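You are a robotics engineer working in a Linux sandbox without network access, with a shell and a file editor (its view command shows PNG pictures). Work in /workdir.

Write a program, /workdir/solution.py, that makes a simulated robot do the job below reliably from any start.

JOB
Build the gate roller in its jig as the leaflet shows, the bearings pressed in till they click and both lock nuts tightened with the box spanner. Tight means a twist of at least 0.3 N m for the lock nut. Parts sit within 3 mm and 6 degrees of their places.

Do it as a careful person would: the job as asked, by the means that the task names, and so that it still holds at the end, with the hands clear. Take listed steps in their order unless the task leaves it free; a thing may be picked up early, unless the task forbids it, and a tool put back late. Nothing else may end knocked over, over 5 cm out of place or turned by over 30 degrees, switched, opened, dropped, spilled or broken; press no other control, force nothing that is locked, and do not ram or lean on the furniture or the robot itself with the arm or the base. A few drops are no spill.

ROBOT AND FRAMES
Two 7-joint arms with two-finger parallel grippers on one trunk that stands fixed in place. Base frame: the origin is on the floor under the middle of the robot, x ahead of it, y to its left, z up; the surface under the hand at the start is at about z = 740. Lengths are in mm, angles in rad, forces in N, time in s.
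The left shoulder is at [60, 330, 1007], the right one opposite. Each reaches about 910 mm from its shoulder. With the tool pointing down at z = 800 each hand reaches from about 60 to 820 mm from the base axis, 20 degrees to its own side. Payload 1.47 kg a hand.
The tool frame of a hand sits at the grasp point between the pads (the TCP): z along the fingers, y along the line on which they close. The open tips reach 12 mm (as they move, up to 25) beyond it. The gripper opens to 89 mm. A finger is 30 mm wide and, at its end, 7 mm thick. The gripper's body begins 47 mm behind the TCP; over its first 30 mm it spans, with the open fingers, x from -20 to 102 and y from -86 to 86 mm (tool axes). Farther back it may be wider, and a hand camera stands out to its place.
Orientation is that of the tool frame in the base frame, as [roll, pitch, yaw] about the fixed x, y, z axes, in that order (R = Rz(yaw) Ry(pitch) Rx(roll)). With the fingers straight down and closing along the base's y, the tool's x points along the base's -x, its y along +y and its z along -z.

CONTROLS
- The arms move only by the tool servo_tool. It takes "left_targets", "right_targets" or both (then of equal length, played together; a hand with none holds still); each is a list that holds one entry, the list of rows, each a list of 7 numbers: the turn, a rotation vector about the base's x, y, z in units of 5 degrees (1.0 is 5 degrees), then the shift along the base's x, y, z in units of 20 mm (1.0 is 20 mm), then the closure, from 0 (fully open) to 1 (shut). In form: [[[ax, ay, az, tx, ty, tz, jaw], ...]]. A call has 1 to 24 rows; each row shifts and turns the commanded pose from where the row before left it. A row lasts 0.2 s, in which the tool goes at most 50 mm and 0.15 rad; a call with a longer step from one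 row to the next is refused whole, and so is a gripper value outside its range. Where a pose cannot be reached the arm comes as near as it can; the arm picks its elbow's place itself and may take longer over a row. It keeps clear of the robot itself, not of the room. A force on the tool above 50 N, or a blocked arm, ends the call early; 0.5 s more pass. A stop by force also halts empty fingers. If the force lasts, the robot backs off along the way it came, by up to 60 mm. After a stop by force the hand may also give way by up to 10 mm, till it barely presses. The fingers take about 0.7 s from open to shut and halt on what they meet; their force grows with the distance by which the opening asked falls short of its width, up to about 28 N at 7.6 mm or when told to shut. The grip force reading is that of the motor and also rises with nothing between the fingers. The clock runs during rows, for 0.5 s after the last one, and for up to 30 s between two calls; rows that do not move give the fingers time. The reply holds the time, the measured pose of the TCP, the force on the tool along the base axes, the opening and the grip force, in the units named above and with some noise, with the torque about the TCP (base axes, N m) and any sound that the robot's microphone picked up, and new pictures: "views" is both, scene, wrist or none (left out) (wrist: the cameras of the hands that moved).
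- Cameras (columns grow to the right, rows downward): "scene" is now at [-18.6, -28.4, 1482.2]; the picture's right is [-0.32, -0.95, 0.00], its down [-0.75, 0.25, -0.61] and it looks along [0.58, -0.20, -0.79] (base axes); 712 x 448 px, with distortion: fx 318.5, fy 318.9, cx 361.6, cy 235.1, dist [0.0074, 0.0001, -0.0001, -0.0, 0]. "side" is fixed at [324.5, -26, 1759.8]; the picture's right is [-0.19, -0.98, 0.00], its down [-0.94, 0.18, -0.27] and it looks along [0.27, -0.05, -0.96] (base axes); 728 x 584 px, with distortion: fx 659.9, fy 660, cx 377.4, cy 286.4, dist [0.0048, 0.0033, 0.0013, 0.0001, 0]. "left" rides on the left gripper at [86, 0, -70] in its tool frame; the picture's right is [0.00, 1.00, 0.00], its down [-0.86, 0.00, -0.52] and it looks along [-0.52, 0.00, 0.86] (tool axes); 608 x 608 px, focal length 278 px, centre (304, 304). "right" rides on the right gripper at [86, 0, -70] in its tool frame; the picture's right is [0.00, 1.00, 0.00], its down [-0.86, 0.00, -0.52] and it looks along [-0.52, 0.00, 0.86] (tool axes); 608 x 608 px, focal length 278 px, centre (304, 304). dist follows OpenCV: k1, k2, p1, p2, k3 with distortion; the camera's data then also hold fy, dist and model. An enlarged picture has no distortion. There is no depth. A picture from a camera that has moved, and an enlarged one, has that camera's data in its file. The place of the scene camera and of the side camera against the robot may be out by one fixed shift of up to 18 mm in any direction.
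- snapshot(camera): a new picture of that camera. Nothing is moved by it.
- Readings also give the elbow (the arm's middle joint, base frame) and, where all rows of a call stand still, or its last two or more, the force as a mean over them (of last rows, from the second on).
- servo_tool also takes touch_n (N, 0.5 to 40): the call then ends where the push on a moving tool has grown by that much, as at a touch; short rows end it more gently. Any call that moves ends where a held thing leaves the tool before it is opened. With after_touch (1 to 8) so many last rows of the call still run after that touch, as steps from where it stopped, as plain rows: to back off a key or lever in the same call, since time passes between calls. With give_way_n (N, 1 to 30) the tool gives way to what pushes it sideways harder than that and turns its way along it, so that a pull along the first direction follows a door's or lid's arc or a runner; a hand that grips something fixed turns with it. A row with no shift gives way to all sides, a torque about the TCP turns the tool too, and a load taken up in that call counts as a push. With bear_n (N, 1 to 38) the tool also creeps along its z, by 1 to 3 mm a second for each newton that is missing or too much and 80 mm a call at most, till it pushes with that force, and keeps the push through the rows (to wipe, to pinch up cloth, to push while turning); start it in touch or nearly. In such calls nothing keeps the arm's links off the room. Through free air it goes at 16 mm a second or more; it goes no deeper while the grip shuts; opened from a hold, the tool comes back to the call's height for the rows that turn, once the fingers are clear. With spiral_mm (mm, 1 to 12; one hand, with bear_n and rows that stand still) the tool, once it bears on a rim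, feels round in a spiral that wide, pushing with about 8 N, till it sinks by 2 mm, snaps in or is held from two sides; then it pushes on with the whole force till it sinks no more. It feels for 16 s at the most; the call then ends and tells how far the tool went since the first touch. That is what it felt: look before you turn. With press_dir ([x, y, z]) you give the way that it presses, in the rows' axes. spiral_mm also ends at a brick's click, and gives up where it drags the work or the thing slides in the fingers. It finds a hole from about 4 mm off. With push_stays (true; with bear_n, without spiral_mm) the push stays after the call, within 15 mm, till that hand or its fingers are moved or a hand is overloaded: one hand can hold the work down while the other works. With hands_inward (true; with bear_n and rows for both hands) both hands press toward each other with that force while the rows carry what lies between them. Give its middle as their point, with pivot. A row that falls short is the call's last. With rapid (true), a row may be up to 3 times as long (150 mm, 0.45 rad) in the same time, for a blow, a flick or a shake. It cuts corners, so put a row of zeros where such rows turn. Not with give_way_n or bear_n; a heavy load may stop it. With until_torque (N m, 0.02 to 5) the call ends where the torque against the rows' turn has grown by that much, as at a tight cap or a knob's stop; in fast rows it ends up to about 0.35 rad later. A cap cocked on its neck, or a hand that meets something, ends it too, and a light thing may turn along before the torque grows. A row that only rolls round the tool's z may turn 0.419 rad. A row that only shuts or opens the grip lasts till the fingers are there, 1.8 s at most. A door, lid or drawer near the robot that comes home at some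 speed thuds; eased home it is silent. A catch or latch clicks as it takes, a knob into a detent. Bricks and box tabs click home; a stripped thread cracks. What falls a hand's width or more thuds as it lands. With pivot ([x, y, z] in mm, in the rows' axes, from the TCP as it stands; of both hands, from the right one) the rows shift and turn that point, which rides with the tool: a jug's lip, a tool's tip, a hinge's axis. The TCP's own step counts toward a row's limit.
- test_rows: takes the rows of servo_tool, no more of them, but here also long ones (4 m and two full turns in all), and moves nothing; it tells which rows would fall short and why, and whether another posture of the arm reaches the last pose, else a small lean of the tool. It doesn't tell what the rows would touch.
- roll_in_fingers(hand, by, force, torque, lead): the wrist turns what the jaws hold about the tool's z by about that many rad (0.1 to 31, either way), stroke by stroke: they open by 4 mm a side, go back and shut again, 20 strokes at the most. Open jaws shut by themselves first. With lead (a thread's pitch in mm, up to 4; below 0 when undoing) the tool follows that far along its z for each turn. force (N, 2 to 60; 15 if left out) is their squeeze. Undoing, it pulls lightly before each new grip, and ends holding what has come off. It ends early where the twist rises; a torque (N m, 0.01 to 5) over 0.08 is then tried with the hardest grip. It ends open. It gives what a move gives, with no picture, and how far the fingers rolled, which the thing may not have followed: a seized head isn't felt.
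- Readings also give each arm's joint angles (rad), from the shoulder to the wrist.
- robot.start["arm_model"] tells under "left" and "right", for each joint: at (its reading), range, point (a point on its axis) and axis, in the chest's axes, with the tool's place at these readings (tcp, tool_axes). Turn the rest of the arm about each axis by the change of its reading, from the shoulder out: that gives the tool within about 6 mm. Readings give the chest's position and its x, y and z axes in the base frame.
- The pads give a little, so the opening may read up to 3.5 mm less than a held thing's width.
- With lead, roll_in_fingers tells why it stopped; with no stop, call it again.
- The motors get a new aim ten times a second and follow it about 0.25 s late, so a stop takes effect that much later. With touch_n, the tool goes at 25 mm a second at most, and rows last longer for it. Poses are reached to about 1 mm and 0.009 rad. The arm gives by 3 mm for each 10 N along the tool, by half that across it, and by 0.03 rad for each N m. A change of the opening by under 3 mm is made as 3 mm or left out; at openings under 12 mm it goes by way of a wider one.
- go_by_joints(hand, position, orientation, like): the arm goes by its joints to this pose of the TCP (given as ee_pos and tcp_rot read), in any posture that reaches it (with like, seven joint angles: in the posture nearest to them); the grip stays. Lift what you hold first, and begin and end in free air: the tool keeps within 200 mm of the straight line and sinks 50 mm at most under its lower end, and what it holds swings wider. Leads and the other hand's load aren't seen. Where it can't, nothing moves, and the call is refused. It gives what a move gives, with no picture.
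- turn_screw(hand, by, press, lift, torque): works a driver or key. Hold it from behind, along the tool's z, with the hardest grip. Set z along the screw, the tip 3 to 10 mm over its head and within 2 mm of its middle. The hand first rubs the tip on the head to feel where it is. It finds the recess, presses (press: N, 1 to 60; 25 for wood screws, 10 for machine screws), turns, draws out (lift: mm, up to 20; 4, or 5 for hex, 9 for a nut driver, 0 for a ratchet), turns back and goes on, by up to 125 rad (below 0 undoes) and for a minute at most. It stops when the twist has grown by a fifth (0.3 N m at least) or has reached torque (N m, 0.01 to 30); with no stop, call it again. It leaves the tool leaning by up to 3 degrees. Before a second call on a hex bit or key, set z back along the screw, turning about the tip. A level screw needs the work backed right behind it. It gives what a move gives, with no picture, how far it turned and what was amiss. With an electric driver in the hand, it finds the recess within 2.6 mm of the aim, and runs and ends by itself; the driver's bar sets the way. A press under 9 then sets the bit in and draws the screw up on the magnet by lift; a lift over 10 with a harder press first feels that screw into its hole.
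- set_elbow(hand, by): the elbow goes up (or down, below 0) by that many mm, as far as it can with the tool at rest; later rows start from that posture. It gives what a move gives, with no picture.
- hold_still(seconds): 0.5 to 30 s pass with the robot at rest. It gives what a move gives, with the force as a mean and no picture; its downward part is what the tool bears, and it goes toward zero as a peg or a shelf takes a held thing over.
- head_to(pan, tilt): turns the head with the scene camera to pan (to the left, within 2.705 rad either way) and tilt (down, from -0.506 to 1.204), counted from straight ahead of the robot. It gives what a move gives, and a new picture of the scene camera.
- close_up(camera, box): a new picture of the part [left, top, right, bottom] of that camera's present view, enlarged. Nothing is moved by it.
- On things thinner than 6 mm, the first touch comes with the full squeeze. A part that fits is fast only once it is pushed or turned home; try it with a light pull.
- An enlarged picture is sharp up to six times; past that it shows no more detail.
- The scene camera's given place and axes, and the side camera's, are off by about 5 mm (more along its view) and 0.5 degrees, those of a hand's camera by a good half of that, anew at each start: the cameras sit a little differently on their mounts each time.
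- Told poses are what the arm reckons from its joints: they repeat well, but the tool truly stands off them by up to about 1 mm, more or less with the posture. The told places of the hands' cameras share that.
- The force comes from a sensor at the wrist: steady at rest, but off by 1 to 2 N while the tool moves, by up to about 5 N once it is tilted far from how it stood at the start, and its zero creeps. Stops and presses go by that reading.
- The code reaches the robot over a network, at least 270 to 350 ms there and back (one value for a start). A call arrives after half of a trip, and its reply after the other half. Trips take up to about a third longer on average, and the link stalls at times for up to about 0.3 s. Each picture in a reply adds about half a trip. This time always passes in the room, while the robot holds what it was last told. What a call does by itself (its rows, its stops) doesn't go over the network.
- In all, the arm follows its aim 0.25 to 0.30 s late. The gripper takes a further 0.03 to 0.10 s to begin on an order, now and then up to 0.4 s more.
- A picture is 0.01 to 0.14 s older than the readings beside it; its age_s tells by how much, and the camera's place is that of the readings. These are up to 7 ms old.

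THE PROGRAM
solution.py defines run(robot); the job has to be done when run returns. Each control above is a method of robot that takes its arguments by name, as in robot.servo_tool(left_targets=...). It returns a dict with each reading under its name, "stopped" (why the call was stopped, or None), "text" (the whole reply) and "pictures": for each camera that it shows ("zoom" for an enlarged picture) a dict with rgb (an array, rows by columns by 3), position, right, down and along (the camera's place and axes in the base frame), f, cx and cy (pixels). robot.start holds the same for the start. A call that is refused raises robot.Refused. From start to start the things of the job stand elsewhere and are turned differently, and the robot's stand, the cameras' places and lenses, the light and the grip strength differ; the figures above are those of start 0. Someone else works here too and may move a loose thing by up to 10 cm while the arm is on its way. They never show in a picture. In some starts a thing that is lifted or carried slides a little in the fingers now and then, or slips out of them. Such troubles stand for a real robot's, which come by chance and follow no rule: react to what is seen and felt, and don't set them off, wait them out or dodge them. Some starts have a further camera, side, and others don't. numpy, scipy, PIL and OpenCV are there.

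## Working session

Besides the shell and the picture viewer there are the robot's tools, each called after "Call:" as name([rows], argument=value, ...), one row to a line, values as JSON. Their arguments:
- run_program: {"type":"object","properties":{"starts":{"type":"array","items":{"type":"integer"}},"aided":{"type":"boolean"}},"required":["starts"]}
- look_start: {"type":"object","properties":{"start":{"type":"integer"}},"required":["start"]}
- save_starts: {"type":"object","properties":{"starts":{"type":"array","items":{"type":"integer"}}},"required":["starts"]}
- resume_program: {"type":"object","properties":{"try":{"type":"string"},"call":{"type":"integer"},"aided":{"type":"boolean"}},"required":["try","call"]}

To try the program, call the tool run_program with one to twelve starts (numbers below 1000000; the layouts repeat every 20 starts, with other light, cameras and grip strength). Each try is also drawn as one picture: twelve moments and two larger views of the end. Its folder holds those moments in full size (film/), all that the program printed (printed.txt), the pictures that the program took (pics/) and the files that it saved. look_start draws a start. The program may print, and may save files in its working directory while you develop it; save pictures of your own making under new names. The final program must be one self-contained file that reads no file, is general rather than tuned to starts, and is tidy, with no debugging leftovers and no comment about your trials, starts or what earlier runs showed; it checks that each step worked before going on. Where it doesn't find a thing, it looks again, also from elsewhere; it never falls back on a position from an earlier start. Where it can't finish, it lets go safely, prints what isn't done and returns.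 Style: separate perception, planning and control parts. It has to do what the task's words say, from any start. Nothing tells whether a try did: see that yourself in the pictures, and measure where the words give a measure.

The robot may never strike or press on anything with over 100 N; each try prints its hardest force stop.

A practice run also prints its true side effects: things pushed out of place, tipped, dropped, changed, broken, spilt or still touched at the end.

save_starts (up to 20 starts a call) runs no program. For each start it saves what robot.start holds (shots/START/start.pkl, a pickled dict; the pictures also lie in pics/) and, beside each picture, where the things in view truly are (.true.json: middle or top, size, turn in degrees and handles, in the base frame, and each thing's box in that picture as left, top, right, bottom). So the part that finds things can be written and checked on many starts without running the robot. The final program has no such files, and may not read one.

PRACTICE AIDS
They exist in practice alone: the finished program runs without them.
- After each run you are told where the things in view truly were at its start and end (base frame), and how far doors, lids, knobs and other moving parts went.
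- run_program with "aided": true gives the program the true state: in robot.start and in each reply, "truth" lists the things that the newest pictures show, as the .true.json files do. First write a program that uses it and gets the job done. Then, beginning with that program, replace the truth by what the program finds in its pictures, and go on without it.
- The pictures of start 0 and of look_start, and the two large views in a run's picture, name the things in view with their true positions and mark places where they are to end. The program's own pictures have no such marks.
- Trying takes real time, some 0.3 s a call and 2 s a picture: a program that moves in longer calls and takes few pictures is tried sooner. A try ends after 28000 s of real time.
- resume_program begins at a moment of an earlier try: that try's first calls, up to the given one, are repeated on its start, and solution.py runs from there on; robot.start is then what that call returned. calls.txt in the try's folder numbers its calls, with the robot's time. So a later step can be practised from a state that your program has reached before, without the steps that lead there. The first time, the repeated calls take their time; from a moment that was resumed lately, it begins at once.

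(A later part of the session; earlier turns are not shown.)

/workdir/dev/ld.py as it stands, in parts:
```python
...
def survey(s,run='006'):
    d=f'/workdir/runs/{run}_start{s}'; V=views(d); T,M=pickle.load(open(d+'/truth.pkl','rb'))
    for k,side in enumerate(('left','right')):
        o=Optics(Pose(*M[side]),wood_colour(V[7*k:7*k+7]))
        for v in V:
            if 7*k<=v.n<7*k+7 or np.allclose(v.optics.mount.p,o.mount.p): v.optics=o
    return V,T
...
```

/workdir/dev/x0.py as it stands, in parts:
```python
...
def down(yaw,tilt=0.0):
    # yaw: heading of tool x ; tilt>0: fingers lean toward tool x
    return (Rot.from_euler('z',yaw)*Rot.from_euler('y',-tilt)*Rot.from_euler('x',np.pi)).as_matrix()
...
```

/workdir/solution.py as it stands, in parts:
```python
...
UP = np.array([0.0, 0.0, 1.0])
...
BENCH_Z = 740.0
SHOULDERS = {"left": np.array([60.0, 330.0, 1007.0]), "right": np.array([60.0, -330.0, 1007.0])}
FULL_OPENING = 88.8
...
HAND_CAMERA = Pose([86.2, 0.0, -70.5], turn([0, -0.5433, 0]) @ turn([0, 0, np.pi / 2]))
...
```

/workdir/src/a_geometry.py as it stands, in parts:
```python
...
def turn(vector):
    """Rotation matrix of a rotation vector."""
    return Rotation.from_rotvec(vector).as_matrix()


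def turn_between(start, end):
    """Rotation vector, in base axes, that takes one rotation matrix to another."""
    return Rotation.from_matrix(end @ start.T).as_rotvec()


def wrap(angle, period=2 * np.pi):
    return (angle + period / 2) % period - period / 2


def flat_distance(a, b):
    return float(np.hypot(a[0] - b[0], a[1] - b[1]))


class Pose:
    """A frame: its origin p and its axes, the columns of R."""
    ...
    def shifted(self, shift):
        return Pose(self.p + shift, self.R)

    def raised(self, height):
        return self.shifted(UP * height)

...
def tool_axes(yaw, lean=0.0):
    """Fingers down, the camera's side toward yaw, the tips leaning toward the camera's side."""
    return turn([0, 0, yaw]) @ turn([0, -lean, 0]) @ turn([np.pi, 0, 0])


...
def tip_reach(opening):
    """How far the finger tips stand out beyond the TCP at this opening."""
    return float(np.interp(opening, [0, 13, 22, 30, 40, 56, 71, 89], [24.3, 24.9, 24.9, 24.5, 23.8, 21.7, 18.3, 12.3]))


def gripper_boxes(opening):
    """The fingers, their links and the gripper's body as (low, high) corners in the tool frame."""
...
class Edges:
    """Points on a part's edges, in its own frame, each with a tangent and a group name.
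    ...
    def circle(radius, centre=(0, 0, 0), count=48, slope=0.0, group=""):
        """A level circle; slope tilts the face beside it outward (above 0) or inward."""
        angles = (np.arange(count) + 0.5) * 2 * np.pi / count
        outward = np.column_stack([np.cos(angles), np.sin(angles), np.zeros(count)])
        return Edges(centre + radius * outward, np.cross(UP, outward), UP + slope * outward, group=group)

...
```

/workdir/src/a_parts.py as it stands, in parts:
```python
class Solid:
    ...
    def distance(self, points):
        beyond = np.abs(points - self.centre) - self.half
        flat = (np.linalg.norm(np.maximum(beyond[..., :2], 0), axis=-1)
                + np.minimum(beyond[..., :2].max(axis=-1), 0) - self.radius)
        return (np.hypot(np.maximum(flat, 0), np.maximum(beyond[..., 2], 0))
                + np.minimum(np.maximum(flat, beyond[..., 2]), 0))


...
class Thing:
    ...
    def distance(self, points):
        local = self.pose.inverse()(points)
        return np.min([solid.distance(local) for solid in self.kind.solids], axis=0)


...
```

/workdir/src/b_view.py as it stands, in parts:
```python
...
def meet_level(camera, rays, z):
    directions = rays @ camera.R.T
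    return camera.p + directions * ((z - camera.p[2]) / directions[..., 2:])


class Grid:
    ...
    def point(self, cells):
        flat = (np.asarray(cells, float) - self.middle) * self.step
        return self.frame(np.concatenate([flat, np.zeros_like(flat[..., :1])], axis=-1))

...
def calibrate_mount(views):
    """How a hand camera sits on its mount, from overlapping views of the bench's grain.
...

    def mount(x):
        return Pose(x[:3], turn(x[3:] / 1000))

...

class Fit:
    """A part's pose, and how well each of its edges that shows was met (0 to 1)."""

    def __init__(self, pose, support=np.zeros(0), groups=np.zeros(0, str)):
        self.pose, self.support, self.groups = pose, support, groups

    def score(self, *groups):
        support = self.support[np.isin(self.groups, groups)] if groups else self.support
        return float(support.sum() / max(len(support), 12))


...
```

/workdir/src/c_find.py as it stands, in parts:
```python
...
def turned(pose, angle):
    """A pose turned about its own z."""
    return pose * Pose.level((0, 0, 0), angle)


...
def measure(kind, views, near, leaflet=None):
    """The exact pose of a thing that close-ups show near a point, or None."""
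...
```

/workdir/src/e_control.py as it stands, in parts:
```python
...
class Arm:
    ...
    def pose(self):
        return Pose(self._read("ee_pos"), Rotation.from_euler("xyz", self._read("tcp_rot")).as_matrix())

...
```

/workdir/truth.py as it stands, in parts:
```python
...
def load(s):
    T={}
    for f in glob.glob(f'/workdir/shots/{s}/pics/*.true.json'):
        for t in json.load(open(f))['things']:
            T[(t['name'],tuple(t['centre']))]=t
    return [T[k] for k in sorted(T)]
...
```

```bash
cd /workdir && cat dev/log.py dev/ld.py dev/e2.py dev/t2.py truth.py mont.py
```

```text
import pickle, time
np.set_printoptions(precision=2,suppress=True,linewidth=200)
LOG=[]; TAG=['']
_vinit=View.__init__
def _vi(self,picture,mount,opening):
    _vinit(self,picture,mount,opening)
    d={k:v for k,v in picture.items() if k!='rgb'}
    d['jpg']=cv2.imencode('.jpg',self.rgb[...,::-1],[cv2.IMWRITE_JPEG_QUALITY,97,cv2.IMWRITE_JPEG_SAMPLING_FACTOR,cv2.IMWRITE_JPEG_SAMPLING_FACTOR_444])[1]
    d['mount']=(mount.mount.p,mount.mount.R); d['wood']=mount.wood; d['oid']=id(mount); d['tag']=TAG[0]; d['opening']=opening; self.n=len(LOG); LOG.append(1)
    with open('views.pkl','ab') as f: pickle.dump(d,f)
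View.__init__=_vi
import glob,pickle,sys,os
exec(''.join(open(f).read() for f in sorted(glob.glob('/workdir/src/*.py'))))
np.set_printoptions(precision=2,suppress=True,linewidth=200)
sys.path.insert(0,'/workdir')
from mont import mont
import truth
def rundir(n): return sorted(glob.glob(f'/workdir/runs/{int(n):03d}_*'))[0] if not os.path.isdir(str(n)) else n
def views(run,which=None):
    out=[]; O={}
    def OP(d):
        o=O.setdefault(d.get('oid',len(out)),Optics()); o.mount=Pose(*d['mount']); o.wood=d.get('wood',o.wood); return o
    with open(rundir(run)+'/views.pkl','rb') as f:
        while True:
            try: d=pickle.load(f)
            except EOFError: break
            if which is not None and len(out) not in which: OP(d); out.append(None); continue
            d['rgb']=cv2.imdecode(d['jpg'],1)[...,::-1]; v=View(d,OP(d),d.get('opening',88.8)); v.tag=d['tag']; v.n=len(out); out.append(v)
    return out
def show(ims,cols=3,w=None,out='/workdir/v/m.png'): mont([np.ascontiguousarray(i[...,::-1]) for i in ims],out,cols,w)
def grid(pl,g=10,gain=1.5):
    im=np.clip(pl.rgb*float(gain),0,255).astype(np.uint8)
    for k in range(-30,31):
        x=int(round(pl.middle[0]+k*g/pl.step)); y=int(round(pl.middle[1]+k*g/pl.step))
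        if 0<=x<im.shape[1]: im[::4,x]=(0,255,255) if k else (255,0,0)
        if 0<=y<im.shape[0]: im[y,::4]=(0,255,255) if k else (255,0,0)
    return im

def draw(v,edges,pose,im=None,col=(0,255,255),gain=1.4):
    if im is None: im=np.clip(v.rgb*gain,0,255).astype(np.uint8)
    for p in v.project(pose(edges.points)):
        if abs(p).max()<2000: cv2.circle(im,tuple(np.round(p*16).astype(int).tolist()),16,col,-1,cv2.LINE_AA,4)
    return im
def survey(s,run='006'):
    d=f'/workdir/runs/{run}_start{s}'; V=views(d); T,M=pickle.load(open(d+'/truth.pkl','rb'))
    for k,side in enumerate(('left','right')):
        o=Optics(Pose(*M[side]),wood_colour(V[7*k:7*k+7]))
        for v in V:
            if 7*k<=v.n<7*k+7 or np.allclose(v.optics.mount.p,o.mount.p): v.optics=o
    return V,T
class Plan(Grid):
    def __init__(s,v,f,h,st): Grid.__init__(s,f,h,st); s.rgb=s.redraw(v,v.rgb)
SURVEY=((470,420,950,0,0),(690,400,950,0,.45),(690,110,950,0,.45),(600,230,930,0,0),(520,150,930,-1.9,0),(470,70,930,0,0),(540,150,930,1.9,0))
def home(arm):
    sg=1 if arm.side=='left' else -1
    arm.move(Pose([430,sg*420,1000],tool_axes(0)))
def run(robot):
    t0=time.time()
    A={s:Arm(robot,s) for s in ('left','right')}
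    for s,sg in (('right',-1),('left',1)):
        try: A[s].call('go_by_joints',hand=s,position=[430,sg*420,1000],orientation=[np.pi,0,0],like=[0,-0.3,0,2.2,0,1.2,0])
        except robot.Refused as e: print('REFUSED',e)
    for a in A.values():
        sg=1 if a.side=='left' else -1; vs=[]; TAG[0]='survey'
        for x,y,z,yaw,lean in SURVEY:
            p=Pose([x,y*sg,z],tool_axes(yaw*sg,lean)); a.move(p,p,p); vs.append(a.view())
        a.mount,e=calibrate_mount(vs); print(a.side,HAND_CAMERA.R@a.mount.p,Rotation.from_matrix(a.mount.R).as_rotvec()*1000,e)
        home(a)
    T={}
    for c in ('scene','left','right'):
        for t in robot.snapshot(camera=c)['truth']: T[t['name'],tuple(t['centre'])]=t
    pickle.dump((list(T.values()),{s:(a.mount.p,a.mount.R) for s,a in A.items()}),open('truth.pkl','wb'))
    for a in A.values():
        for t in sorted(T.values(),key=lambda t:t['centre'][1]):
            p=np.array(t['centre'])
            if (p[1]>0)!=(a.side=='left'): continue
            big='plate' in t['name']
            for off in ((-50,50) if big or t['name']=='lock nut' else (0,)):
              yaw=bearing_from_shoulder(a.side,p)
              for lean in (0,.15,.3,.45,.6):
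                R=tool_axes(yaw,lean); cam=p+turn(UP*yaw)@[10,off,200 if big else 165]
                g=Pose(cam-R@HAND_CAMERA.p,R)
                if stretch(a.side,g)<630: break
              up=lambda q:Pose([*q.p[:2],max(q.p[2],900)],q.R)
              if a.side=='left' and g.p[1]>250: g=up(g)
              try: a.move(up(a.pose),up(g),g,g)
              except Trouble as e: print(e)
              TAG[0]=t; a.close_up(p,max(t['size'])/2+14)
        home(a)
    print('real',time.time()-t0)
from ld import *
import ld,time
ld.SURE=0
for s in (100,101,102,104,107,110,113,117):
    V,T=survey(s); t0=time.time(); print('==',s)
    for t in sorted(T,key=lambda t:t['name']):
        k=[k for k in FITTERS if k.name==t['name']][0]; vs=[v for v in V[14:] if v.tag==t]
        z={SPACER:749,BEARING:749,WHEEL:758,NUT:766,BLOCK:767,COVER:760,PLATE:757,SPANNER:856}[k]
        c=np.array(t['centre'],float)
        if k is BLOCK: c=Pose.level(c,np.radians(t['yaw']))([0,15,0])
        m=measure(k,vs,[*c[:2],z])
        if m is None: print(k.name,'NONE',end=' | '); continue
        off={SPACER:-4.5,BEARING:-4.5,WHEEL:-9,NUT:-5.7,BLOCK:-13.6,COVER:-2.5,PLATE:16.5,SPANNER:0}[k]
        e=m.pose([0,0,off])-c
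        print(k.name.split()[-1 if 'plate' not in k.name else 0][:4],f'{m.score:.2f} e{np.hypot(*e[:2]):.1f} z{e[2]:.1f}',*([f"y{np.degrees(wrap(m.pose.yaw-np.radians(t['yaw']+30*(k is NUT)),k.period if k in(NUT,SPANNER) else 2*np.pi)):.0f}"] if k.period else []),*([f"t{np.degrees(m.pose.tilt):.0f}/{t['tilt']}"] if m.pose.tilt>.01 or t['tilt'] else []),end=' ')
        if k in (PLATE,COVER): print('x%.2f'%measure(PLATE if k is COVER else COVER,vs,[*c[:2],z]).score,end=' ')
        print(end='| ')
    print(round(time.time()-t0,1))
import json,glob
def load(s):
    T={}
    for f in glob.glob(f'/workdir/shots/{s}/pics/*.true.json'):
        for t in json.load(open(f))['things']:
            T[(t['name'],tuple(t['centre']))]=t
    return [T[k] for k in sorted(T)]
if __name__=='__main__':
    for s in range(20):
        T=load(s)
        print('==',s,len(T))
        print('; '.join(f"{t['name'].split()[0][:3]}{t['name'].split()[1][:2]} {t['centre'][0]:.0f},{t['centre'][1]:.0f},{t['centre'][2]:.0f}"+(f" y{t['yaw']:.0f}" if t['name'] in('axle plate','stem block','cover plate','box spanner') else '')+(f" T{t['tilt']}" if t['tilt'] else '') for t in T))
import sys,cv2,numpy as np
def mont(files,out,cols=2,w=None):
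    ims=[cv2.imread(f) if isinstance(f,str) else f for f in files]
    if w: ims=[cv2.resize(i,(w,int(i.shape[0]*w/i.shape[1])),interpolation=cv2.INTER_AREA) for i in ims]
    H=max(i.shape[0] for i in ims);W=max(i.shape[1] for i in ims)
    rows=(len(ims)+cols-1)//cols
    M=np.zeros((H*rows,W*cols,3),np.uint8)
    for k,i in enumerate(ims):
        M[k//cols*H:k//cols*H+i.shape[0],k%cols*W:k%cols*W+i.shape[1]]=i
        if isinstance(files[k],str): cv2.putText(M,files[k].split('/')[-1][:-4],(k%cols*W+4,k//cols*H+14),0,0.45,(0,255,255),1)
    cv2.imwrite(out,M)
if __name__=='__main__':
    mont(sys.argv[3:],'/workdir/v/m.png',int(sys.argv[1]),int(sys.argv[2]) or None)
```

```bash
cd /workdir && python3 truth.py; ls runs/002_start0 runs/002_start0/pics | head -40
```

```text
== 0 14
axlpl 522,20,780 y-40 T12; balbe 487,-314,744; balbe 536,-194,744; boxsp 600,390,808 y0; brasp 592,-400,744; brasp 629,-191,744; brasp 679,-312,744; brasp 826,-99,744; covpl 725,240,766 y-91; growh 537,-4,749; growh 738,-101,749; locnu 764,-215,760 T31; locnu 770,-250,764; stebl 546,145,754 y-76
== 1 14
axlpl 662,48,770 y-97 T8; balbe 425,-81,744; balbe 536,-257,744; boxsp 550,490,808 y0; brasp 367,88,744; brasp 486,210,744; brasp 540,-86,744; brasp 613,-232,744; covpl 706,337,766 y-90; growh 760,108,749; growh 789,-211,749; locnu 720,-150,764; locnu 732,-117,756; stebl 483,407,754 y21
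== 2 14
axlpl 618,390,785 y-90; balbe 365,142,744; balbe 632,-194,744; boxsp 550,540,808 y0; brasp 478,46,744; brasp 582,-44,744; brasp 614,-100,744; brasp 651,-30,744; covpl 709,388,766 y-90; growh 458,254,749; growh 499,-230,749; locnu 720,-50,764; locnu 728,-84,756; stebl 444,347,754 y-44
== 3 14
axlpl 545,-21,766 y89 T9; balbe 458,-333,744; balbe 582,-485,744; boxsp 600,390,808 y0; brasp 456,-58,744; brasp 489,-87,744; brasp 633,-317,744; brasp 704,-250,744; covpl 743,242,766 y-92; growh 790,1,749; growh 875,-276,749; locnu 770,-200,764; locnu 774,-234,760 T27; stebl 557,193,754 y-164
== 4 14
axlpl 746,-23,771 y58 T22; balbe 619,-301,744; balbe 763,-133,744; boxsp 550,390,808 y0; brasp 422,-139,744; brasp 525,-274,744; brasp 665,-151,744; brasp 733,-333,744; covpl 711,240,766 y-90; growh 441,-55,749; growh 703,8,749; locnu 718,-217,756; locnu 720,-250,764; stebl 445,73,754 y-49
== 5 14
axlpl 697,104,775 y27 T10; balbe 586,-68,744; balbe 839,-224,744; boxsp 550,490,808 y0; brasp 491,-276,744; brasp 636,-313,744; brasp 685,-5,744; brasp 760,-24,744; covpl 710,338,766 y-90; growh 414,52,749; growh 595,-235,749; locnu 707,-134,756; locnu 720,-100,764; stebl 474,272,754 y-59
== 6 14
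axlpl 476,119,768 y-115 T8; balbe 650,-54,744; balbe 797,38,744; boxsp 550,490,808 y0; brasp 600,-198,744; brasp 610,-256,744; brasp 693,-278,744; brasp 792,115,744; covpl 677,341,766 y-85; growh 438,-36,749; growh 709,100,749; locnu 720,-150,764; locnu 720,-100,764; stebl 384,286,754 y140
== 7 14
axlpl 545,248,776 y-19 T11; balbe 563,-479,744; balbe 775,-425,744; boxsp 550,340,808 y0; brasp 419,-352,744; brasp 471,-328,744; brasp 537,-206,744; brasp 741,-120,744; covpl 700,188,766 y-93; growh 397,-32,749; growh 686,-50,749; locnu 720,-300,764; locnu 720,-250,764; stebl 466,56,754 y91
== 8 14
axlpl 500,243,766 y-2 T9; balbe 450,-81,744; balbe 773,-86,744; boxsp 600,390,808 y0; brasp 430,-233,744; brasp 532,-199,744; brasp 660,-271,744; brasp 738,-340,744; covpl 761,240,766 y-90; growh 691,-179,749; growh 779,97,749; locnu 770,-250,764; locnu 770,-200,764; stebl 522,73,754 y20
== 9 14
axlpl 703,27,766 y109 T9; balbe 401,-243,744; balbe 695,-325,744; boxsp 550,390,808 y0; brasp 439,-13,744; brasp 466,42,744; brasp 562,140,744; brasp 741,-135,744; covpl 685,242,766 y-93; growh 598,-297,749; growh 749,57,749; locnu 720,-250,764; locnu 720,-200,764; stebl 438,180,754 y114
== 10 13
axlpl 684,212,769 y107 T2; balbe 633,-68,744; balbe 874,-88,744; boxsp 550,540,808 y0; brasp 479,-138,744; brasp 568,-94,744; brasp 778,-43,744; covpl 703,392,766 y-88; growh 444,101,749; growh 743,-243,749; locnu 720,-100,764; locnu 729,-66,756; stebl 477,304,754 y-50
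== 11 13
axlpl 610,267,778 y24 T13; balbe 622,-328,744; balbe 702,-319,744; brasp 512,30,744; brasp 680,-397,744; brasp 736,99,744; brasp 829,-361,744; covpl 761,237,766 y-95; growh 517,-158,749; growh 750,-109,749; locnu 762,-216,756; locnu 770,-250,764; stebl 389,50,754 y-96
== 12 13
axlpl 500,99,766 y-111 T9; balbe 611,-363,744; balbe 775,-39,744; brasp 452,-61,744; brasp 528,-81,744; brasp 544,-186,744; brasp 560,19,744; covpl 761,290,766 y-90; growh 457,-165,749; growh 514,-303,749; locnu 770,-200,764; locnu 772,-165,760 T33; stebl 756,64,754 y-170
== 13 13
axlpl 487,227,766 y-94 T9; balbe 380,-140,744; balbe 710,-188,744; brasp 478,8,744; brasp 602,-289,744; brasp 649,-307,744; brasp 792,-112,744; covpl 761,190,766 y-90; growh 718,-506,749; growh 759,-33,749; locnu 769,-286,760 T35; locnu 770,-250,764; stebl 850,106,754 y-13
== 14 13
axlpl 728,52,769 y-84 T2; balbe 433,-18,744; balbe 733,-57,744; boxsp 550,390,808 y0; brasp 423,-94,744; brasp 573,-225,744; brasp 799,-18,744; covpl 709,237,766 y-88; growh 572,-356,749; growh 643,-255,749; locnu 707,-215,756; locnu 720,-250,764; stebl 383,170,754 y12
== 15 14
axlpl 722,125,766 y-91 T9; balbe 580,-24,744; balbe 656,-128,744; boxsp 550,540,808 y0; brasp 641,-226,744; brasp 740,-320,744; brasp 827,-132,744; brasp 839,-48,744; covpl 709,386,766 y-94; growh 424,165,749; growh 502,-175,749; locnu 720,-100,764; locnu 720,-50,764; stebl 398,329,754 y100
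== 16 14
axlpl 460,51,770 y170 T3; balbe 512,-216,744; balbe 680,-401,744; boxsp 550,440,808 y0; brasp 592,-154,744; brasp 698,-76,744; brasp 741,-22,744; brasp 797,-323,744; covpl 711,290,766 y-90; growh 484,-102,749; growh 709,109,749; locnu 720,-150,764; locnu 721,-185,760 T33; stebl 456,325,754 y26
== 17 14
axlpl 727,153,766 y-107 T9; balbe 452,-126,744; balbe 456,-188,744; boxsp 550,490,808 y0; brasp 411,115,744; brasp 453,-24,744; brasp 661,164,744; brasp 678,19,744; covpl 687,339,766 y-86; growh 592,-58,749; growh 747,38,749; locnu 720,-150,764; locnu 720,-100,764; stebl 833,259,754 y-3
== 18 14
axlpl 494,295,766 y-12 T9; balbe 496,-168,744; balbe 634,-75,744; boxsp 550,490,808 y0; brasp 506,-44,744; brasp 664,-230,744; brasp 668,-184,744; brasp 782,-229,744; covpl 712,337,766 y-90; growh 400,-92,749; growh 533,-345,749; locnu 720,-100,764; locnu 722,-135,760 T30; stebl 720,44,754 y-120
== 19 14
axlpl 653,57,770 y-90 T9; balbe 457,-88,744; balbe 797,-223,744; boxsp 550,490,808 y0; brasp 450,133,744; brasp 492,-267,744; brasp 493,7,744; brasp 726,-287,744; covpl 711,340,766 y-90; growh 629,-224,749; growh 660,-59,749; locnu 719,-151,764; locnu 720,-100,764; stebl 387,11,754 y-128
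runs/002_start0:
calls.txt
film
film.png
pics
printed.txt
solution.py

runs/002_start0/pics:
000_left.json
000_left.png
000_right.json
000_right.png
000_scene.json
000_scene.png
000_side.json
000_side.png
001_left.json
001_left.png
001_scene.json
001_scene.png
002_scene.json
002_scene.png
003_zoom.json
003_zoom.png
004_zoom.json
004_zoom.png
005_zoom.json
005_zoom.png
006_zoom.json
006_zoom.png
007_zoom.json
007_zoom.png
008_zoom.json
008_zoom.png
009_zoom.json
009_zoom.png
010_zoom.json
010_zoom.png
```

View /workdir/start0/pics/000_side.png

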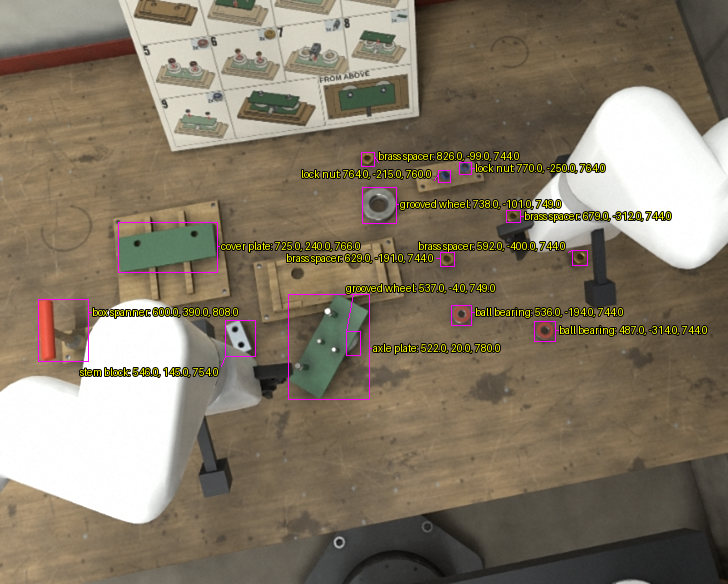

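```bash
cd /workdir && ls runs/002_start0/pics runs/003_start0/pics | head -80; python3 mont.py 2 700 runs/002_start0/pics/00[3-6]_zoom.png
```

```text
runs/002_start0/pics:
000_left.json
000_left.png
000_right.json
000_right.png
000_scene.json
000_scene.png
000_side.json
000_side.png
001_left.json
001_left.png
001_scene.json
001_scene.png
002_scene.json
002_scene.png
003_zoom.json
003_zoom.png
004_zoom.json
004_zoom.png
005_zoom.json
005_zoom.png
006_zoom.json
006_zoom.png
007_zoom.json
007_zoom.png
008_zoom.json
008_zoom.png
009_zoom.json
009_zoom.png
010_zoom.json
010_zoom.png

runs/003_start0/pics:
000_left.json
000_left.png
000_right.json
000_right.png
000_scene.json
000_scene.png
000_side.json
000_side.png
005_zoom.json
005_zoom.png
007_zoom.json
007_zoom.png
008_zoom.json
008_zoom.png
063_right.json
063_right.png
067_zoom.json
067_zoom.png
068_zoom.json
068_zoom.png
072_zoom.json
072_zoom.png
073_zoom.json
073_zoom.png
077_scene.json
077_scene.png
078_zoom.json
078_zoom.png
```

View /workdir/v/m.png

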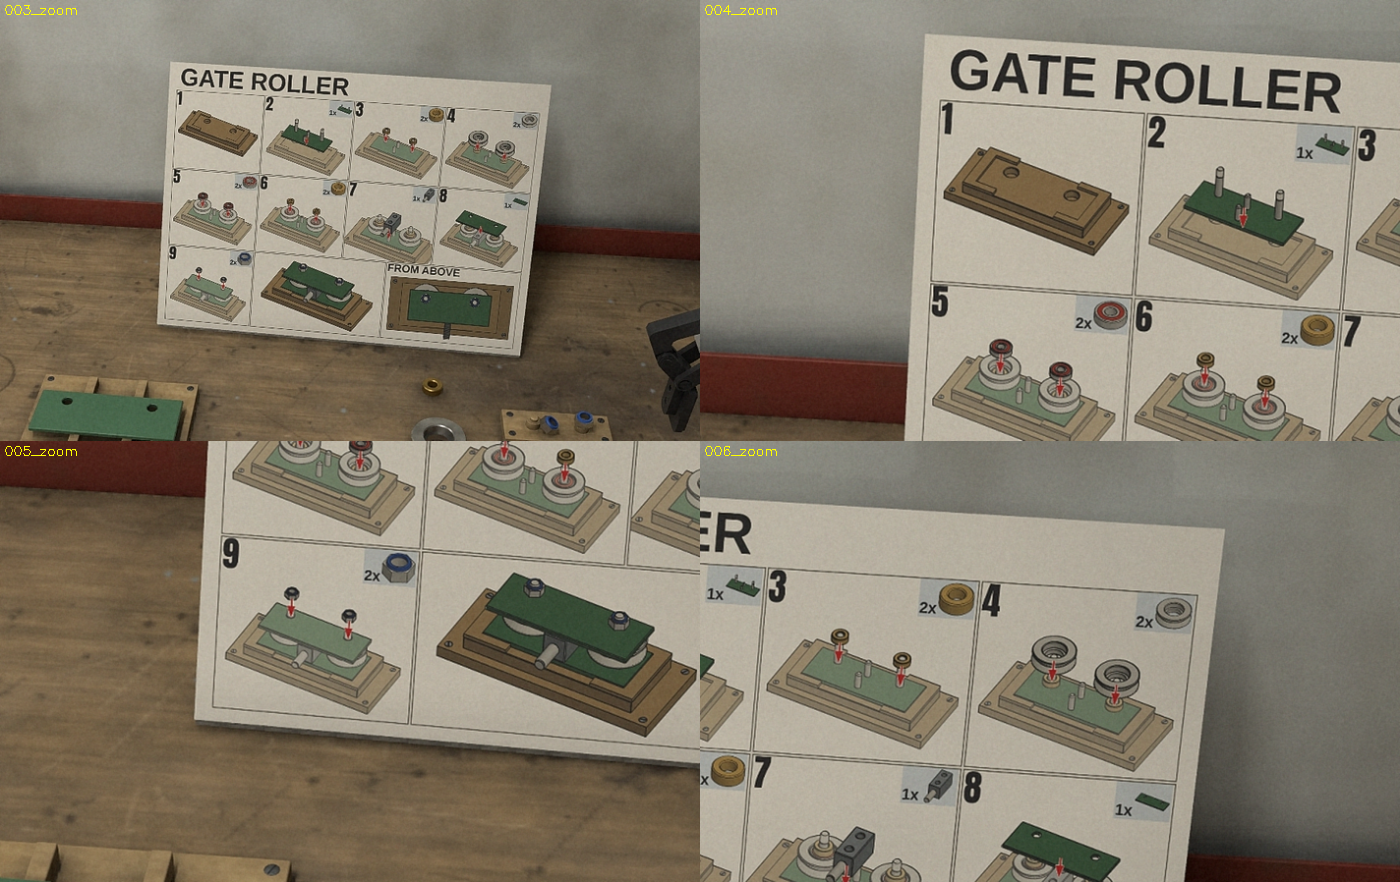

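```bash
cd /workdir/dev && cat > t3.py <<'E'
from ld import *
import ld,time
for s in (100,101,102,104,107,110,113,117):
    V,T=survey(s); print('==',s)
    for k in (0,1):
        o=V[7*k].optics; old=o.mount; o.mount=Pose(); t0=time.time(); m,e=calibrate_mount(V[7*k:7*k+7]); o.mount=m
        print(' mount',HAND_CAMERA.R@old.p,HAND_CAMERA.R@m.p,Rotation.from_matrix(m.R).as_rotvec()*1000,round(e,2),round(time.time()-t0,1))
    for t in sorted(T,key=lambda t:t['centre'][1]):
        k=[k for k in FITTERS if k.name==t['name']][0]; vs=[v for v in V[14:] if v.tag==t]
        if k not in (SPACER,BEARING,WHEEL): continue
        z={SPACER:749,BEARING:749,WHEEL:758}[k]
        c=np.array(t['centre'],float)
        m=measure(k,vs,[*c[:2],z])
        if m is None: continue
        e=m.pose.p-[*c[:2],z]
        print('  ','L' if c[1]>0 else 'R',k.name[:8],c[:2],turn(-UP*vs[0].tool.yaw)@e)
E
python3 t3.py
```

```text
== 100
 mount [ 1.91 -3.1  -0.67] [ 1.95 -3.11 -0.59] [-2.22 -5.9   1.83] 0.48 3.6
 mount [ 0.18 -1.06 -2.37] [ 0.18 -1.05 -2.37] [ 0.83 -3.15 -0.01] 0.28 3.4
   R brass sp [ 592. -400.] [ 1.07 -0.49  0.45]
   R ball bea [ 487. -314.] [ 1.02 -0.89  0.92]
   R brass sp [ 679. -312.] [ 1.22 -0.58  0.59]
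   R ball bea [ 536. -194.] [ 1.23 -0.69  0.81]
   R brass sp [ 629. -191.] [ 0.73 -0.78  0.4 ]
   R grooved  [ 738. -101.] [ 0.78 -1.42  0.76]
   R brass sp [826. -99.] [ 1.28 -0.7   0.94]
== 101
 mount [-3.95 -1.36  4.61] [-3.98 -1.36  4.6 ] [-4.14 -2.62 -2.08] 0.24 3.2
 mount [-5.38  1.59  6.03] [-5.37  1.6   6.02] [ 1.5  -0.61  1.59] 0.32 3.4
   R ball bea [ 536. -257.] [-0.66 -1.09  0.21]
   R brass sp [ 613. -232.] [-0.96 -1.6   0.13]
   R grooved  [ 789. -211.] [-0.26 -2.54  0.43]
   R brass sp [540. -86.] [-0.16 -1.33  0.28]
   R ball bea [425. -81.] [-0.86 -0.62  0.19]
   L brass sp [367.  88.] [ 0.15 -0.35  0.14]
   L grooved  [760. 108.] [-0.2  -1.12  0.15]
   L brass sp [486. 210.] [ 0.2  -0.51  0.1 ]
== 102
 mount [ 1.95  2.89 -3.54] [ 2.03  2.96 -3.46] [-2.02  3.17 -1.09] 0.56 3.7
 mount [ 1.09 -5.83 -7.51] [ 1.1  -5.83 -7.49] [ 2.43  1.82 -5.91] 0.49 3.4
   R grooved  [ 499. -230.] [-0.15  0.82  0.01]
   R ball bea [ 632. -194.] [-0.6   1.49  0.14]
   R brass sp [ 614. -100.] [0.08 1.3  0.14]
   R brass sp [582. -44.] [-0.07  1.01  0.16]
   R brass sp [651. -30.] [-0.49  1.59 -0.14]
   L brass sp [478.  46.] [0.46 0.39 0.63]
   L ball bea [365. 142.] [ 1.01 -0.64  0.59]
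   L grooved  [458. 254.] [ 0.67 -0.53  0.52]
== 104
 mount [-0.72  0.58 -0.24] [-0.68  0.56 -0.25] [2.39 5.68 7.63] 0.32 3.6
 mount [-0.59 -0.28  2.21] [-0.58 -0.26  2.24] [-6.66  5.62 -0.78] 0.37 3.7
   R brass sp [ 733. -333.] [-0.1  -1.84  0.05]
   R ball bea [ 619. -301.] [-0.42 -1.14  0.06]
   R brass sp [ 525. -274.] [-0.62 -1.15  0.01]
   R brass sp [ 665. -151.] [-0.41 -1.49 -0.1 ]
   R brass sp [ 422. -139.] [-0.57 -1.26 -0.15]
   R ball bea [ 763. -133.] [-0.19 -1.99  0.07]
   R grooved  [441. -55.] [-0.97 -1.2  -0.23]
   L grooved  [703.   8.] [-0.07  0.97  0.06]
== 107
 mount [-3.83  2.02  1.96] [-3.81  2.06  1.93] [ 1.43  1.17 -2.82] 0.4 3.8
 mount [ 3.22  1.73 -0.88] [ 3.19  1.72 -0.92] [-3.55  5.76 -4.65] 0.35 3.8
   R ball bea [ 563. -479.] [-0.92 -1.46 -0.1 ]
   R ball bea [ 775. -425.] [-0.3  -1.1  -0.08]
   R brass sp [ 419. -352.] [-0.47 -0.96 -0.21]
   R brass sp [ 471. -328.] [-0.8  -1.08 -0.23]
   R brass sp [ 537. -206.] [-1.25 -1.29 -0.4 ]
   R brass sp [ 741. -120.] [-1.52 -0.75 -0.09]
   R grooved  [686. -50.] [-0.81 -1.19 -0.23]
   R grooved  [397. -32.] [-1.04 -1.22 -0.43]
== 110
 mount [2.08 1.64 0.93] [2.06 1.62 0.92] [-3.03 -0.84  2.06] 0.24 4.2
 mount [-2.03  0.32  3.46] [-2.02  0.33  3.46] [-1.71 -1.53  1.58] 0.2 3.9
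   R grooved  [ 743. -243.] [-1.29 -0.3   0.04]
   R brass sp [ 479. -138.] [-0.66  0.47  0.3 ]
   R brass sp [568. -94.] [-1.09 -0.35  0.15]
   R ball bea [874. -88.] [-0.68  0.86 -0.08]
   R ball bea [633. -68.] [-0.9   0.05  0.04]
   R brass sp [778. -43.] [-0.61 -0.24 -0.06]
   L grooved  [444. 101.] [-0.45  0.13  0.36]
== 113
 mount [ 2.91  0.52 -2.46] [ 2.9   0.51 -2.44] [-4.57  0.37  2.11] 0.32 3.4
 mount [-6.41 -1.98  6.13] [-6.42 -1.99  6.13] [-4.35  0.98  2.05] 0.29 3.8
   R grooved  [ 718. -506.] [-0.15  1.06  0.08]
   R brass sp [ 649. -307.] [-0.55  1.17 -0.18]
   R brass sp [ 602. -289.] [0.22 1.66 0.17]
   R ball bea [ 710. -188.] [0.49 0.81 0.24]
   R ball bea [ 380. -140.] [0.71 1.49 0.34]
   R brass sp [ 792. -112.] [0.33 1.92 0.17]
   R grooved  [759. -33.] [0.37 1.09 0.21]
   L brass sp [478.   8.] [-0.31  0.55  0.52]
== 117
 mount [-0.01  4.06  2.19] [0.02 4.08 2.21] [-1.71  1.35  1.96] 0.26 3.2
 mount [-1.27  2.21  3.34] [-1.3   2.22  3.32] [ 1.36 -0.97  0.24] 0.29 3.8
   R ball bea [ 456. -188.] [-0.23  0.81  0.25]
   R ball bea [ 452. -126.] [0.24 0.5  0.28]
   R grooved  [592. -58.] [0.13 0.12 0.2 ]
   R brass sp [453. -24.] [0.16 0.23 0.11]
   L brass sp [678.  19.] [-0.39 -0.48  0.12]
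   L grooved  [747.  38.] [0.07 0.19 0.12]
   L brass sp [411. 115.] [-0.25  0.08  0.1 ]
   L brass sp [661. 164.] [0.11 0.44 0.22]
```

```bash
cd /workdir && cat > src/d_plan.py <<'E'


# =============================================================================
# Planning
# =============================================================================

MOST_STRETCH = 640.0
MOST_WRIST_TURN = 2.45
HOVER = 25.0


class Scene:
    """The things on the bench as last seen: fixtures, loose parts, and parts that are built in."""

    def __init__(self):
        self.fixtures, self.loose, self.built = {}, [], []

    def things(self):
        return [*self.fixtures.values(), *self.loose, *self.built]

    def clearance(self, points, margins=0.0, without=()):
        """Least distance, beyond their margins, from points to the bench and to the things on it."""
        least = np.min(points[..., 2] - BENCH_Z - margins)
        low, high = points.reshape(-1, 3).min(axis=0), points.reshape(-1, 3).max(axis=0)
        for thing in self.things():
            if thing not in without and flat_distance(thing.pose.p, np.clip(thing.pose.p, low, high)) < thing.kind.radius + 40:
                least = min(least, np.min(thing.distance(points) - margins))
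        return float(least)


def bearing_from_shoulder(side, point):
    return float(np.arctan2(point[1] - SHOULDERS[side][1], point[0] - SHOULDERS[side][0]))


def nearest_side(point):
    return min(SHOULDERS, key=lambda side: flat_distance(SHOULDERS[side], point))


def wrist_turn(side, pose):
    """The tool's yaw from facing outward; the last joint's dead side lies at half a turn."""
    return wrap(pose.yaw - bearing_from_shoulder(side, pose.p))


def stretch(side, pose):
    """Least distance from shoulder to wrist with the tool at this pose."""
    axis = pose.R[:, 2]
    span = pose.p - 247.0 * axis - SHOULDERS[side]
    along = span @ axis
    return float(np.hypot(along, np.linalg.norm(span - along * axis) - 76.0))


def reaches(side, *poses):
    return all(stretch(side, pose) <= MOST_STRETCH and abs(wrist_turn(side, pose)) <= MOST_WRIST_TURN for pose in poses)


def drawn_in(side, pose):
    """A pose brought toward the shoulder as far as the arm's length asks."""
    excess = max(0.0, stretch(side, pose) - MOST_STRETCH)
    return pose.shifted(turn(UP * bearing_from_shoulder(side, pose.p)) @ [-1.1 * excess, 0, 0])


def between(side, start, goal, pace, spin=0.14):
    """Poses along a straight leg; the wrist turns by the side that its last joint allows."""
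    swing = (bearing_from_shoulder(side, goal.p) + wrist_turn(side, goal)
             - bearing_from_shoulder(side, start.p) - wrist_turn(side, start))
    lean = turn_between(start.R, turn(-UP * swing) @ goal.R)
    count = int(max(1, np.ceil(np.linalg.norm(goal.p - start.p) / pace), np.ceil((abs(swing) + np.linalg.norm(lean)) / spin)))
    return [Pose(start.p + (goal.p - start.p) * share, turn(UP * swing * share) @ turn(lean * share) @ start.R)
            for share in np.arange(1, count + 1) / count]


def box_points(low, high, spacing):
    """Points on the faces of a box."""
    axes = [np.linspace(a, b, int(np.ceil((b - a) / spacing)) + 1) for a, b in zip(low, high)]
    points = np.stack(np.meshgrid(*axes), axis=-1).reshape(-1, 3)
    return points[np.any((points == low) | (points == high), axis=1)]


@functools.lru_cache(maxsize=None)
def gripper_points(opening, slack):
    """Points on the gripper and its camera, with the fingers broader by some slack, and the room that each needs."""
    points, margins = [], []
    for low, high in [*gripper_boxes(opening), np.array([[38, -22, -95], [104, 22, -47]])]:
        is_finger = high[2] > tip_reach(opening) - 20
        wider = np.array([slack, slack, 0]) * is_finger
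        points.append(box_points(low - wider, high + wider, 4.0 if is_finger else 11.0))
        margins.append(np.full(len(points[-1]), 0.7 if is_finger else 2.0 + 2 * slack))
    return np.vstack(points), np.concatenate(margins)


@functools.lru_cache(maxsize=None)
def part_points(kind):
    spans = [(solid.centre, solid.half + [solid.radius, solid.radius, 0]) for solid in kind.solids]
    return np.vstack([box_points(centre - half, centre + half, 9.0) for centre, half in spans])


def gripper_fits(scene, poses, opening, slack, without=()):
    points, margins = gripper_points(round(opening), slack)
    return all(scene.clearance(pose(points), margins, without) >= 0 for pose in poses)


def route(scene, side, start, goal, opening, load=None):
    """Poses up, across and down again, no higher than the things on the way ask."""
    points = gripper_points(round(opening), 0.0)[0]
    if load is not None:
        points = np.vstack([points, load.pose(part_points(load.kind))])
    line = [start, *between(side, start, goal, 20.0, 0.12)]
    room = min(15.0, *(scene.clearance(end(points)) - 0.5 for end in (start, goal)))

    def at_least(pose, height):
        return drawn_in(side, pose.raised(max(0.0, height - pose.p[2])))

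    height = min(start.p[2], goal.p[2])
    for pose in line[1:-1]:
        while height < 1060 and scene.clearance(at_least(pose, height)(points)) < room:
            height += 6.0
    return [at_least(pose, height) for pose in [start, *between(side, start, goal, 38.0, 0.135)]] + [goal]


def look_pose(scene, side, point, height, aside=0.0):
    """A pose with the camera over a point, or some way to the side of it."""
    outward = bearing_from_shoulder(side, point)
    for back, higher, lean in itertools.product((-10, 30, 70, 120), (0, 25, 50, 80), np.arange(0, 0.65, 0.15)):
        axes = tool_axes(outward, lean)
        pose = Pose(point + turn(UP * outward) @ [-back, aside, height + higher] - axes @ HAND_CAMERA.p, axes)
        if stretch(side, pose) < MOST_STRETCH - 10 and scene.clearance(pose(gripper_points(round(FULL_OPENING), 0.0)[0])) > 14:
            return pose
    return None


class Handle:
    """Two opposite sides by which a kind of part can be taken.

    top: the point midway between their upper edges; yaws: the ways the hand may face; bites: how far
    below that point the finger tips may end, the best first; slides: how far aside the fingers may stand.
    """

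    def __init__(self, width, top, yaws, bites, slides=(0,), play=12.0, cost=0.0):
        self.width, self.top, self.yaws = width, np.array(top, float), yaws
        self.bites, self.slides, self.play, self.cost = bites, slides, play, cost


ALL_ROUND, ALONG, ACROSS = np.arange(24) * np.pi / 12, (0.0, np.pi), (np.pi / 2, -np.pi / 2)
HANDLES = {
    SPACER: [Handle(22, (0, 0, 0), ALL_ROUND, (7.7, 6.5, 5.3, 4.2), (0, 5, -5, 9, -9))],
    BEARING: [Handle(30, (0, 0, 0), ALL_ROUND, (7.7, 6.5, 5.3, 4.2), (0, 5, -5, 9, -9))],
    WHEEL: [Handle(56, (0, 0, 0), ALL_ROUND, (16.7, 15.5, 14, 12, 9), (0, 4, -4, 8, -8))],
    NUT: [Handle(17, (0, 0, -1.7), np.arange(6) * np.pi / 3, (7, 6, 5, 4), (0, 5, -5, 9, -9, 11, -11, 13, -13), 9.0)],
    BLOCK: [Handle(24, (0, -3, 0), ACROSS, (14, 10, 7.7, 6)), Handle(50, (0, 0, 0), ALONG, (6.5, 5, 3.5), (0, 3), cost=2.0)],
    PLATE: [Handle(8, (0, -3, PIN_HEIGHT), ACROSS, (19, 16, 13), play=16.0),
            Handle(34, (0, -3, PIN_HEIGHT), ALONG, (19, 16, 13), cost=3.0)],
    COVER: [Handle(58, (0, 0, 0), ALONG, (9, 7.5, 6, 4.2), (0, 4, -4))],
    SPANNER: [Handle(18, (0, 0, 9), ALONG, (26,), play=20.0)],
}
LEANS = (0.0, 0.06, -0.06, 0.12, -0.12, 0.2, -0.2, 0.3, -0.3, 0.4, -0.4, 0.5, -0.5, 0.6, 0.7)


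class Grip:
    """An arm's hold on a part: the tool's pose in the part's frame, and where the part is to go."""

    def __init__(self, side, handle, tool, cost):
        self.side, self.handle, self.tool, self.cost = side, handle, tool, cost
        self.opening, self.goal = handle.width + handle.play, None

    @property
    def is_square(self):
        return self.tool.tilt < 0.01 and flat_distance(self.tool.p, self.handle.top) < 0.1


def awkwardness(side, pose):
    """Low for a hand that faces outward, leans little, and least of all inward or sideways."""
    outward, sideways, _ = turn(-UP * bearing_from_shoulder(side, pose.p)) @ pose.R[:, 2]
    return 0.15 * wrist_turn(side, pose) ** 2 + 6 * sideways ** 2 + 10 * min(outward, 0) ** 2


def grips_in_reach(thing, sides):
    """All holds on a thing that an arm reaches, the best first."""
    grips = []
    for handle in HANDLES[thing.kind]:
        for side, yaw, lean in itertools.product(sides, handle.yaws, LEANS):
            axes = tool_axes(yaw, lean)
            middle = Pose(handle.top - axes[:, 2] * tip_reach(handle.width), axes)
            if stretch(side, thing.pose * middle) > MOST_STRETCH + 15 or (thing.pose * middle).tilt > 0.8:
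                continue
            cost = handle.cost + 5 * abs(lean) + awkwardness(side, thing.pose * middle) + 0.7 * (side != sides[0])
            for bite, slide in itertools.product(handle.bites, handle.slides):
                grips.append(Grip(side, handle, middle.shifted(slide * axes[:, 0] - bite * UP),
                                  cost + 0.01 * slide ** 2 + 4 * (1 - bite / handle.bites[0])))
    return sorted(grips, key=lambda grip: grip.cost)


def same_poses(pose, period):
    """The poses that a part with this period of symmetry may take in a place."""
    return [turned(pose, yaw) for yaw in np.arange(0, 2 * np.pi - 0.01, period or np.pi / 12)]


def choose_grip(scene, thing, goals, lead_in, sides, allowed=lambda grip: True):
    """The best hold with which an arm can take a thing and bring it down, from lead_in above, to one of the goals."""
    grips = list(filter(allowed, grips_in_reach(thing, sides)))
    for slack in (3.0, 1.0):
        best, least = None, np.inf
        for grip in grips:
            if grip.cost >= least - 0.3:
                break
            side, width, taking = grip.side, grip.handle.width, thing.pose * grip.tool
            way_in = [thing.pose * grip.tool.raised(height) for height in (0, 8, 18, 30)]
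            if not (reaches(side, taking, way_in[-1], taking.raised(HOVER))
                    and gripper_fits(scene, [taking], width, slack, [thing])
                    and gripper_fits(scene, way_in, grip.opening, slack)):
                continue
            for goal in sorted(goals, key=lambda pose: awkwardness(side, pose * grip.tool))[:8]:
                leaving = goal * grip.tool
                cost = grip.cost + awkwardness(side, leaving)
                if (cost < least and reaches(side, leaving, leaving.raised(lead_in))
                        and gripper_fits(scene, [leaving, leaving.raised(10)], width + 6, 1.0, [thing])):
                    best, least, grip.goal = grip, cost, goal
        if best is not None:
            return best
    return None


def free_spot(scene, thing, near):
    """A bare place on the bench, within easy reach of both arms if there is one, where a thing can be set down."""
    def cost(spot):
        ring = Pose(spot)(Edges.circle(1.0, count=16).points[:, None] * np.linspace(0, thing.kind.radius + 10, 6)[:, None])
        room = min(np.min(other.distance(ring)) for other in scene.things() if other is not thing)
        far = max(flat_distance(spot, shoulder) for shoulder in SHOULDERS.values())
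        return 20 * max(0.0, 25 - room) + 2 * max(0.0, far - 660) + flat_distance(spot, near)

    spots = [np.array([x, y, BENCH_Z + 5]) for x in range(400, 701, 25) for y in range(-300, 301, 25)]
    return min(spots, key=cost) + UP * (thing.kind.height - 5)
E
python3 - <<'E'
import re
p='/workdir/src/b_view.py'; s=open(p).read()
old=s[s.index("    def mount(x):"):s.index("class Fit:")]
new='''    spots = {view: next(i for i, other in enumerate(views) if np.linalg.norm(other.tool.p - view.tool.p) < 10) for view in views}

    def mount(x):
        return Pose(x[:3], turn(x[3:6] / 1000))

    def mismatch(x):
        """The arm stands off its told pose by a little at each spot; the rest of x holds these shifts and turns."""
        cameras = {}
        for view, spot in spots.items():
            off = x[6:].reshape(-1, 6)[spot]
            cameras[view] = Pose(view.tool.p + off[:3], turn(off[3:] / 500) @ view.tool.R) * HAND_CAMERA * mount(x)
        gaps = [meet_level(cameras[a], rays_a, BENCH_Z) - meet_level(cameras[b], rays_b, BENCH_Z) for a, rays_a, b, rays_b in pairs]
        return np.concatenate(gaps)[:, :2].ravel()

    def softened(x, spread):
        gaps = mismatch(x)
        return np.concatenate([gaps / (1 + (gaps / spread) ** 2) ** 0.4, 1.5 * x[6:]])

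    x = np.zeros(6 + 6 * len(views))
    for spread in (3.0, 0.5):
        x = least_squares(softened, x, args=(spread,), max_nfev=15).x
    return mount(x), float(np.median(np.abs(mismatch(x))))


'''
open(p,'w').write(s.replace("\n"+old,new))
E
cd dev && python3 t3.py | grep -A3 -E "mount" | head -70
```

```text
 mount [ 1.91 -3.1  -0.67] [ 1.99 -3.34 -1.19] [-1.96 -5.38  1.53] 0.38 5.1
 mount [ 0.18 -1.06 -2.37] [-0.18 -1.19 -1.76] [ 0.43 -3.08  0.24] 0.21 5.8
   R brass sp [ 592. -400.] [ 0.65 -0.38 -0.09]
   R ball bea [ 487. -314.] [ 0.59 -0.78  0.34]
   R brass sp [ 679. -312.] [ 0.79 -0.46  0.05]
--
 mount [-3.95 -1.36  4.61] [-3.85 -1.41  4.73] [-4.54 -2.67 -1.93] 0.16 4.4
 mount [-5.38  1.59  6.03] [-5.41  1.31  6.3 ] [ 1.03 -0.13  2.06] 0.28 4.5
   R ball bea [ 536. -257.] [-0.77 -0.9  -0.06]
   R brass sp [ 613. -232.] [-1.08 -1.41 -0.12]
   R grooved  [ 789. -211.] [-0.37 -2.34  0.15]
--
 mount [ 1.95  2.89 -3.54] [ 1.99  2.77 -3.44] [-1.89  3.23 -0.73] 0.48 4.1
 mount [ 1.09 -5.83 -7.51] [ 1.24 -5.74 -7.44] [ 2.11  0.97 -4.5 ] 0.33 4.3
   R grooved  [ 499. -230.] [-0.08  0.75 -0.05]
   R ball bea [ 632. -194.] [-0.52  1.42  0.1 ]
   R brass sp [ 614. -100.] [0.16 1.23 0.11]
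--
 mount [-0.72  0.58 -0.24] [-1.03  0.8   0.06] [2.79 5.28 7.37] 0.2 3.7
 mount [-0.59 -0.28  2.21] [-1.19 -0.42  2.26] [-5.38  5.99 -0.62] 0.24 3.9
   R brass sp [ 733. -333.] [-0.51 -1.74  0.03]
   R ball bea [ 619. -301.] [-0.83 -1.05  0.02]
   R brass sp [ 525. -274.] [-1.03 -1.05 -0.02]
--
 mount [-3.83  2.02  1.96] [-3.62  1.71  2.16] [ 0.91  2.02 -2.69] 0.28 3.6
 mount [ 3.22  1.73 -0.88] [ 2.89  1.64 -0.97] [-2.48  5.45 -4.09] 0.28 4.0
   R ball bea [ 563. -479.] [-1.05 -1.37 -0.07]
   R ball bea [ 775. -425.] [-0.43 -1.01 -0.05]
   R brass sp [ 419. -352.] [-0.6  -0.87 -0.3 ]
--
 mount [2.08 1.64 0.93] [1.92 1.6  1.15] [-3.13 -0.45  1.51] 0.19 3.8
 mount [-2.03  0.32  3.46] [-2.14  0.3   3.73] [-1.67 -1.53  1.29] 0.17 4.9
   R grooved  [ 743. -243.] [-1.41 -0.25 -0.22]
   R brass sp [ 479. -138.] [-0.77  0.52  0.06]
   R brass sp [568. -94.] [-1.2  -0.3  -0.08]
--
 mount [ 2.91  0.52 -2.46] [ 2.69  0.53 -2.29] [-4.02  0.86  1.65] 0.22 3.8
 mount [-6.41 -1.98  6.13] [-6.57 -2.    6.32] [-3.98  1.2   1.88] 0.23 5.4
   R grooved  [ 718. -506.] [-0.24  1.06 -0.1 ]
   R brass sp [ 649. -307.] [-0.64  1.16 -0.35]
   R brass sp [ 602. -289.] [0.12 1.66 0.01]
--
 mount [-0.01  4.06  2.19] [-0.16  4.12  2.13] [-1.2   1.43  1.88] 0.2 3.5
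 mount [-1.27  2.21  3.34] [-1.21  2.3   3.59] [ 1.18 -1.15 -0.01] 0.21 5.0
   R ball bea [ 456. -188.] [-0.16  0.77  0.  ]
   R ball bea [ 452. -126.] [0.3  0.46 0.03]
   R grooved  [592. -58.] [ 0.21  0.08 -0.06]
```

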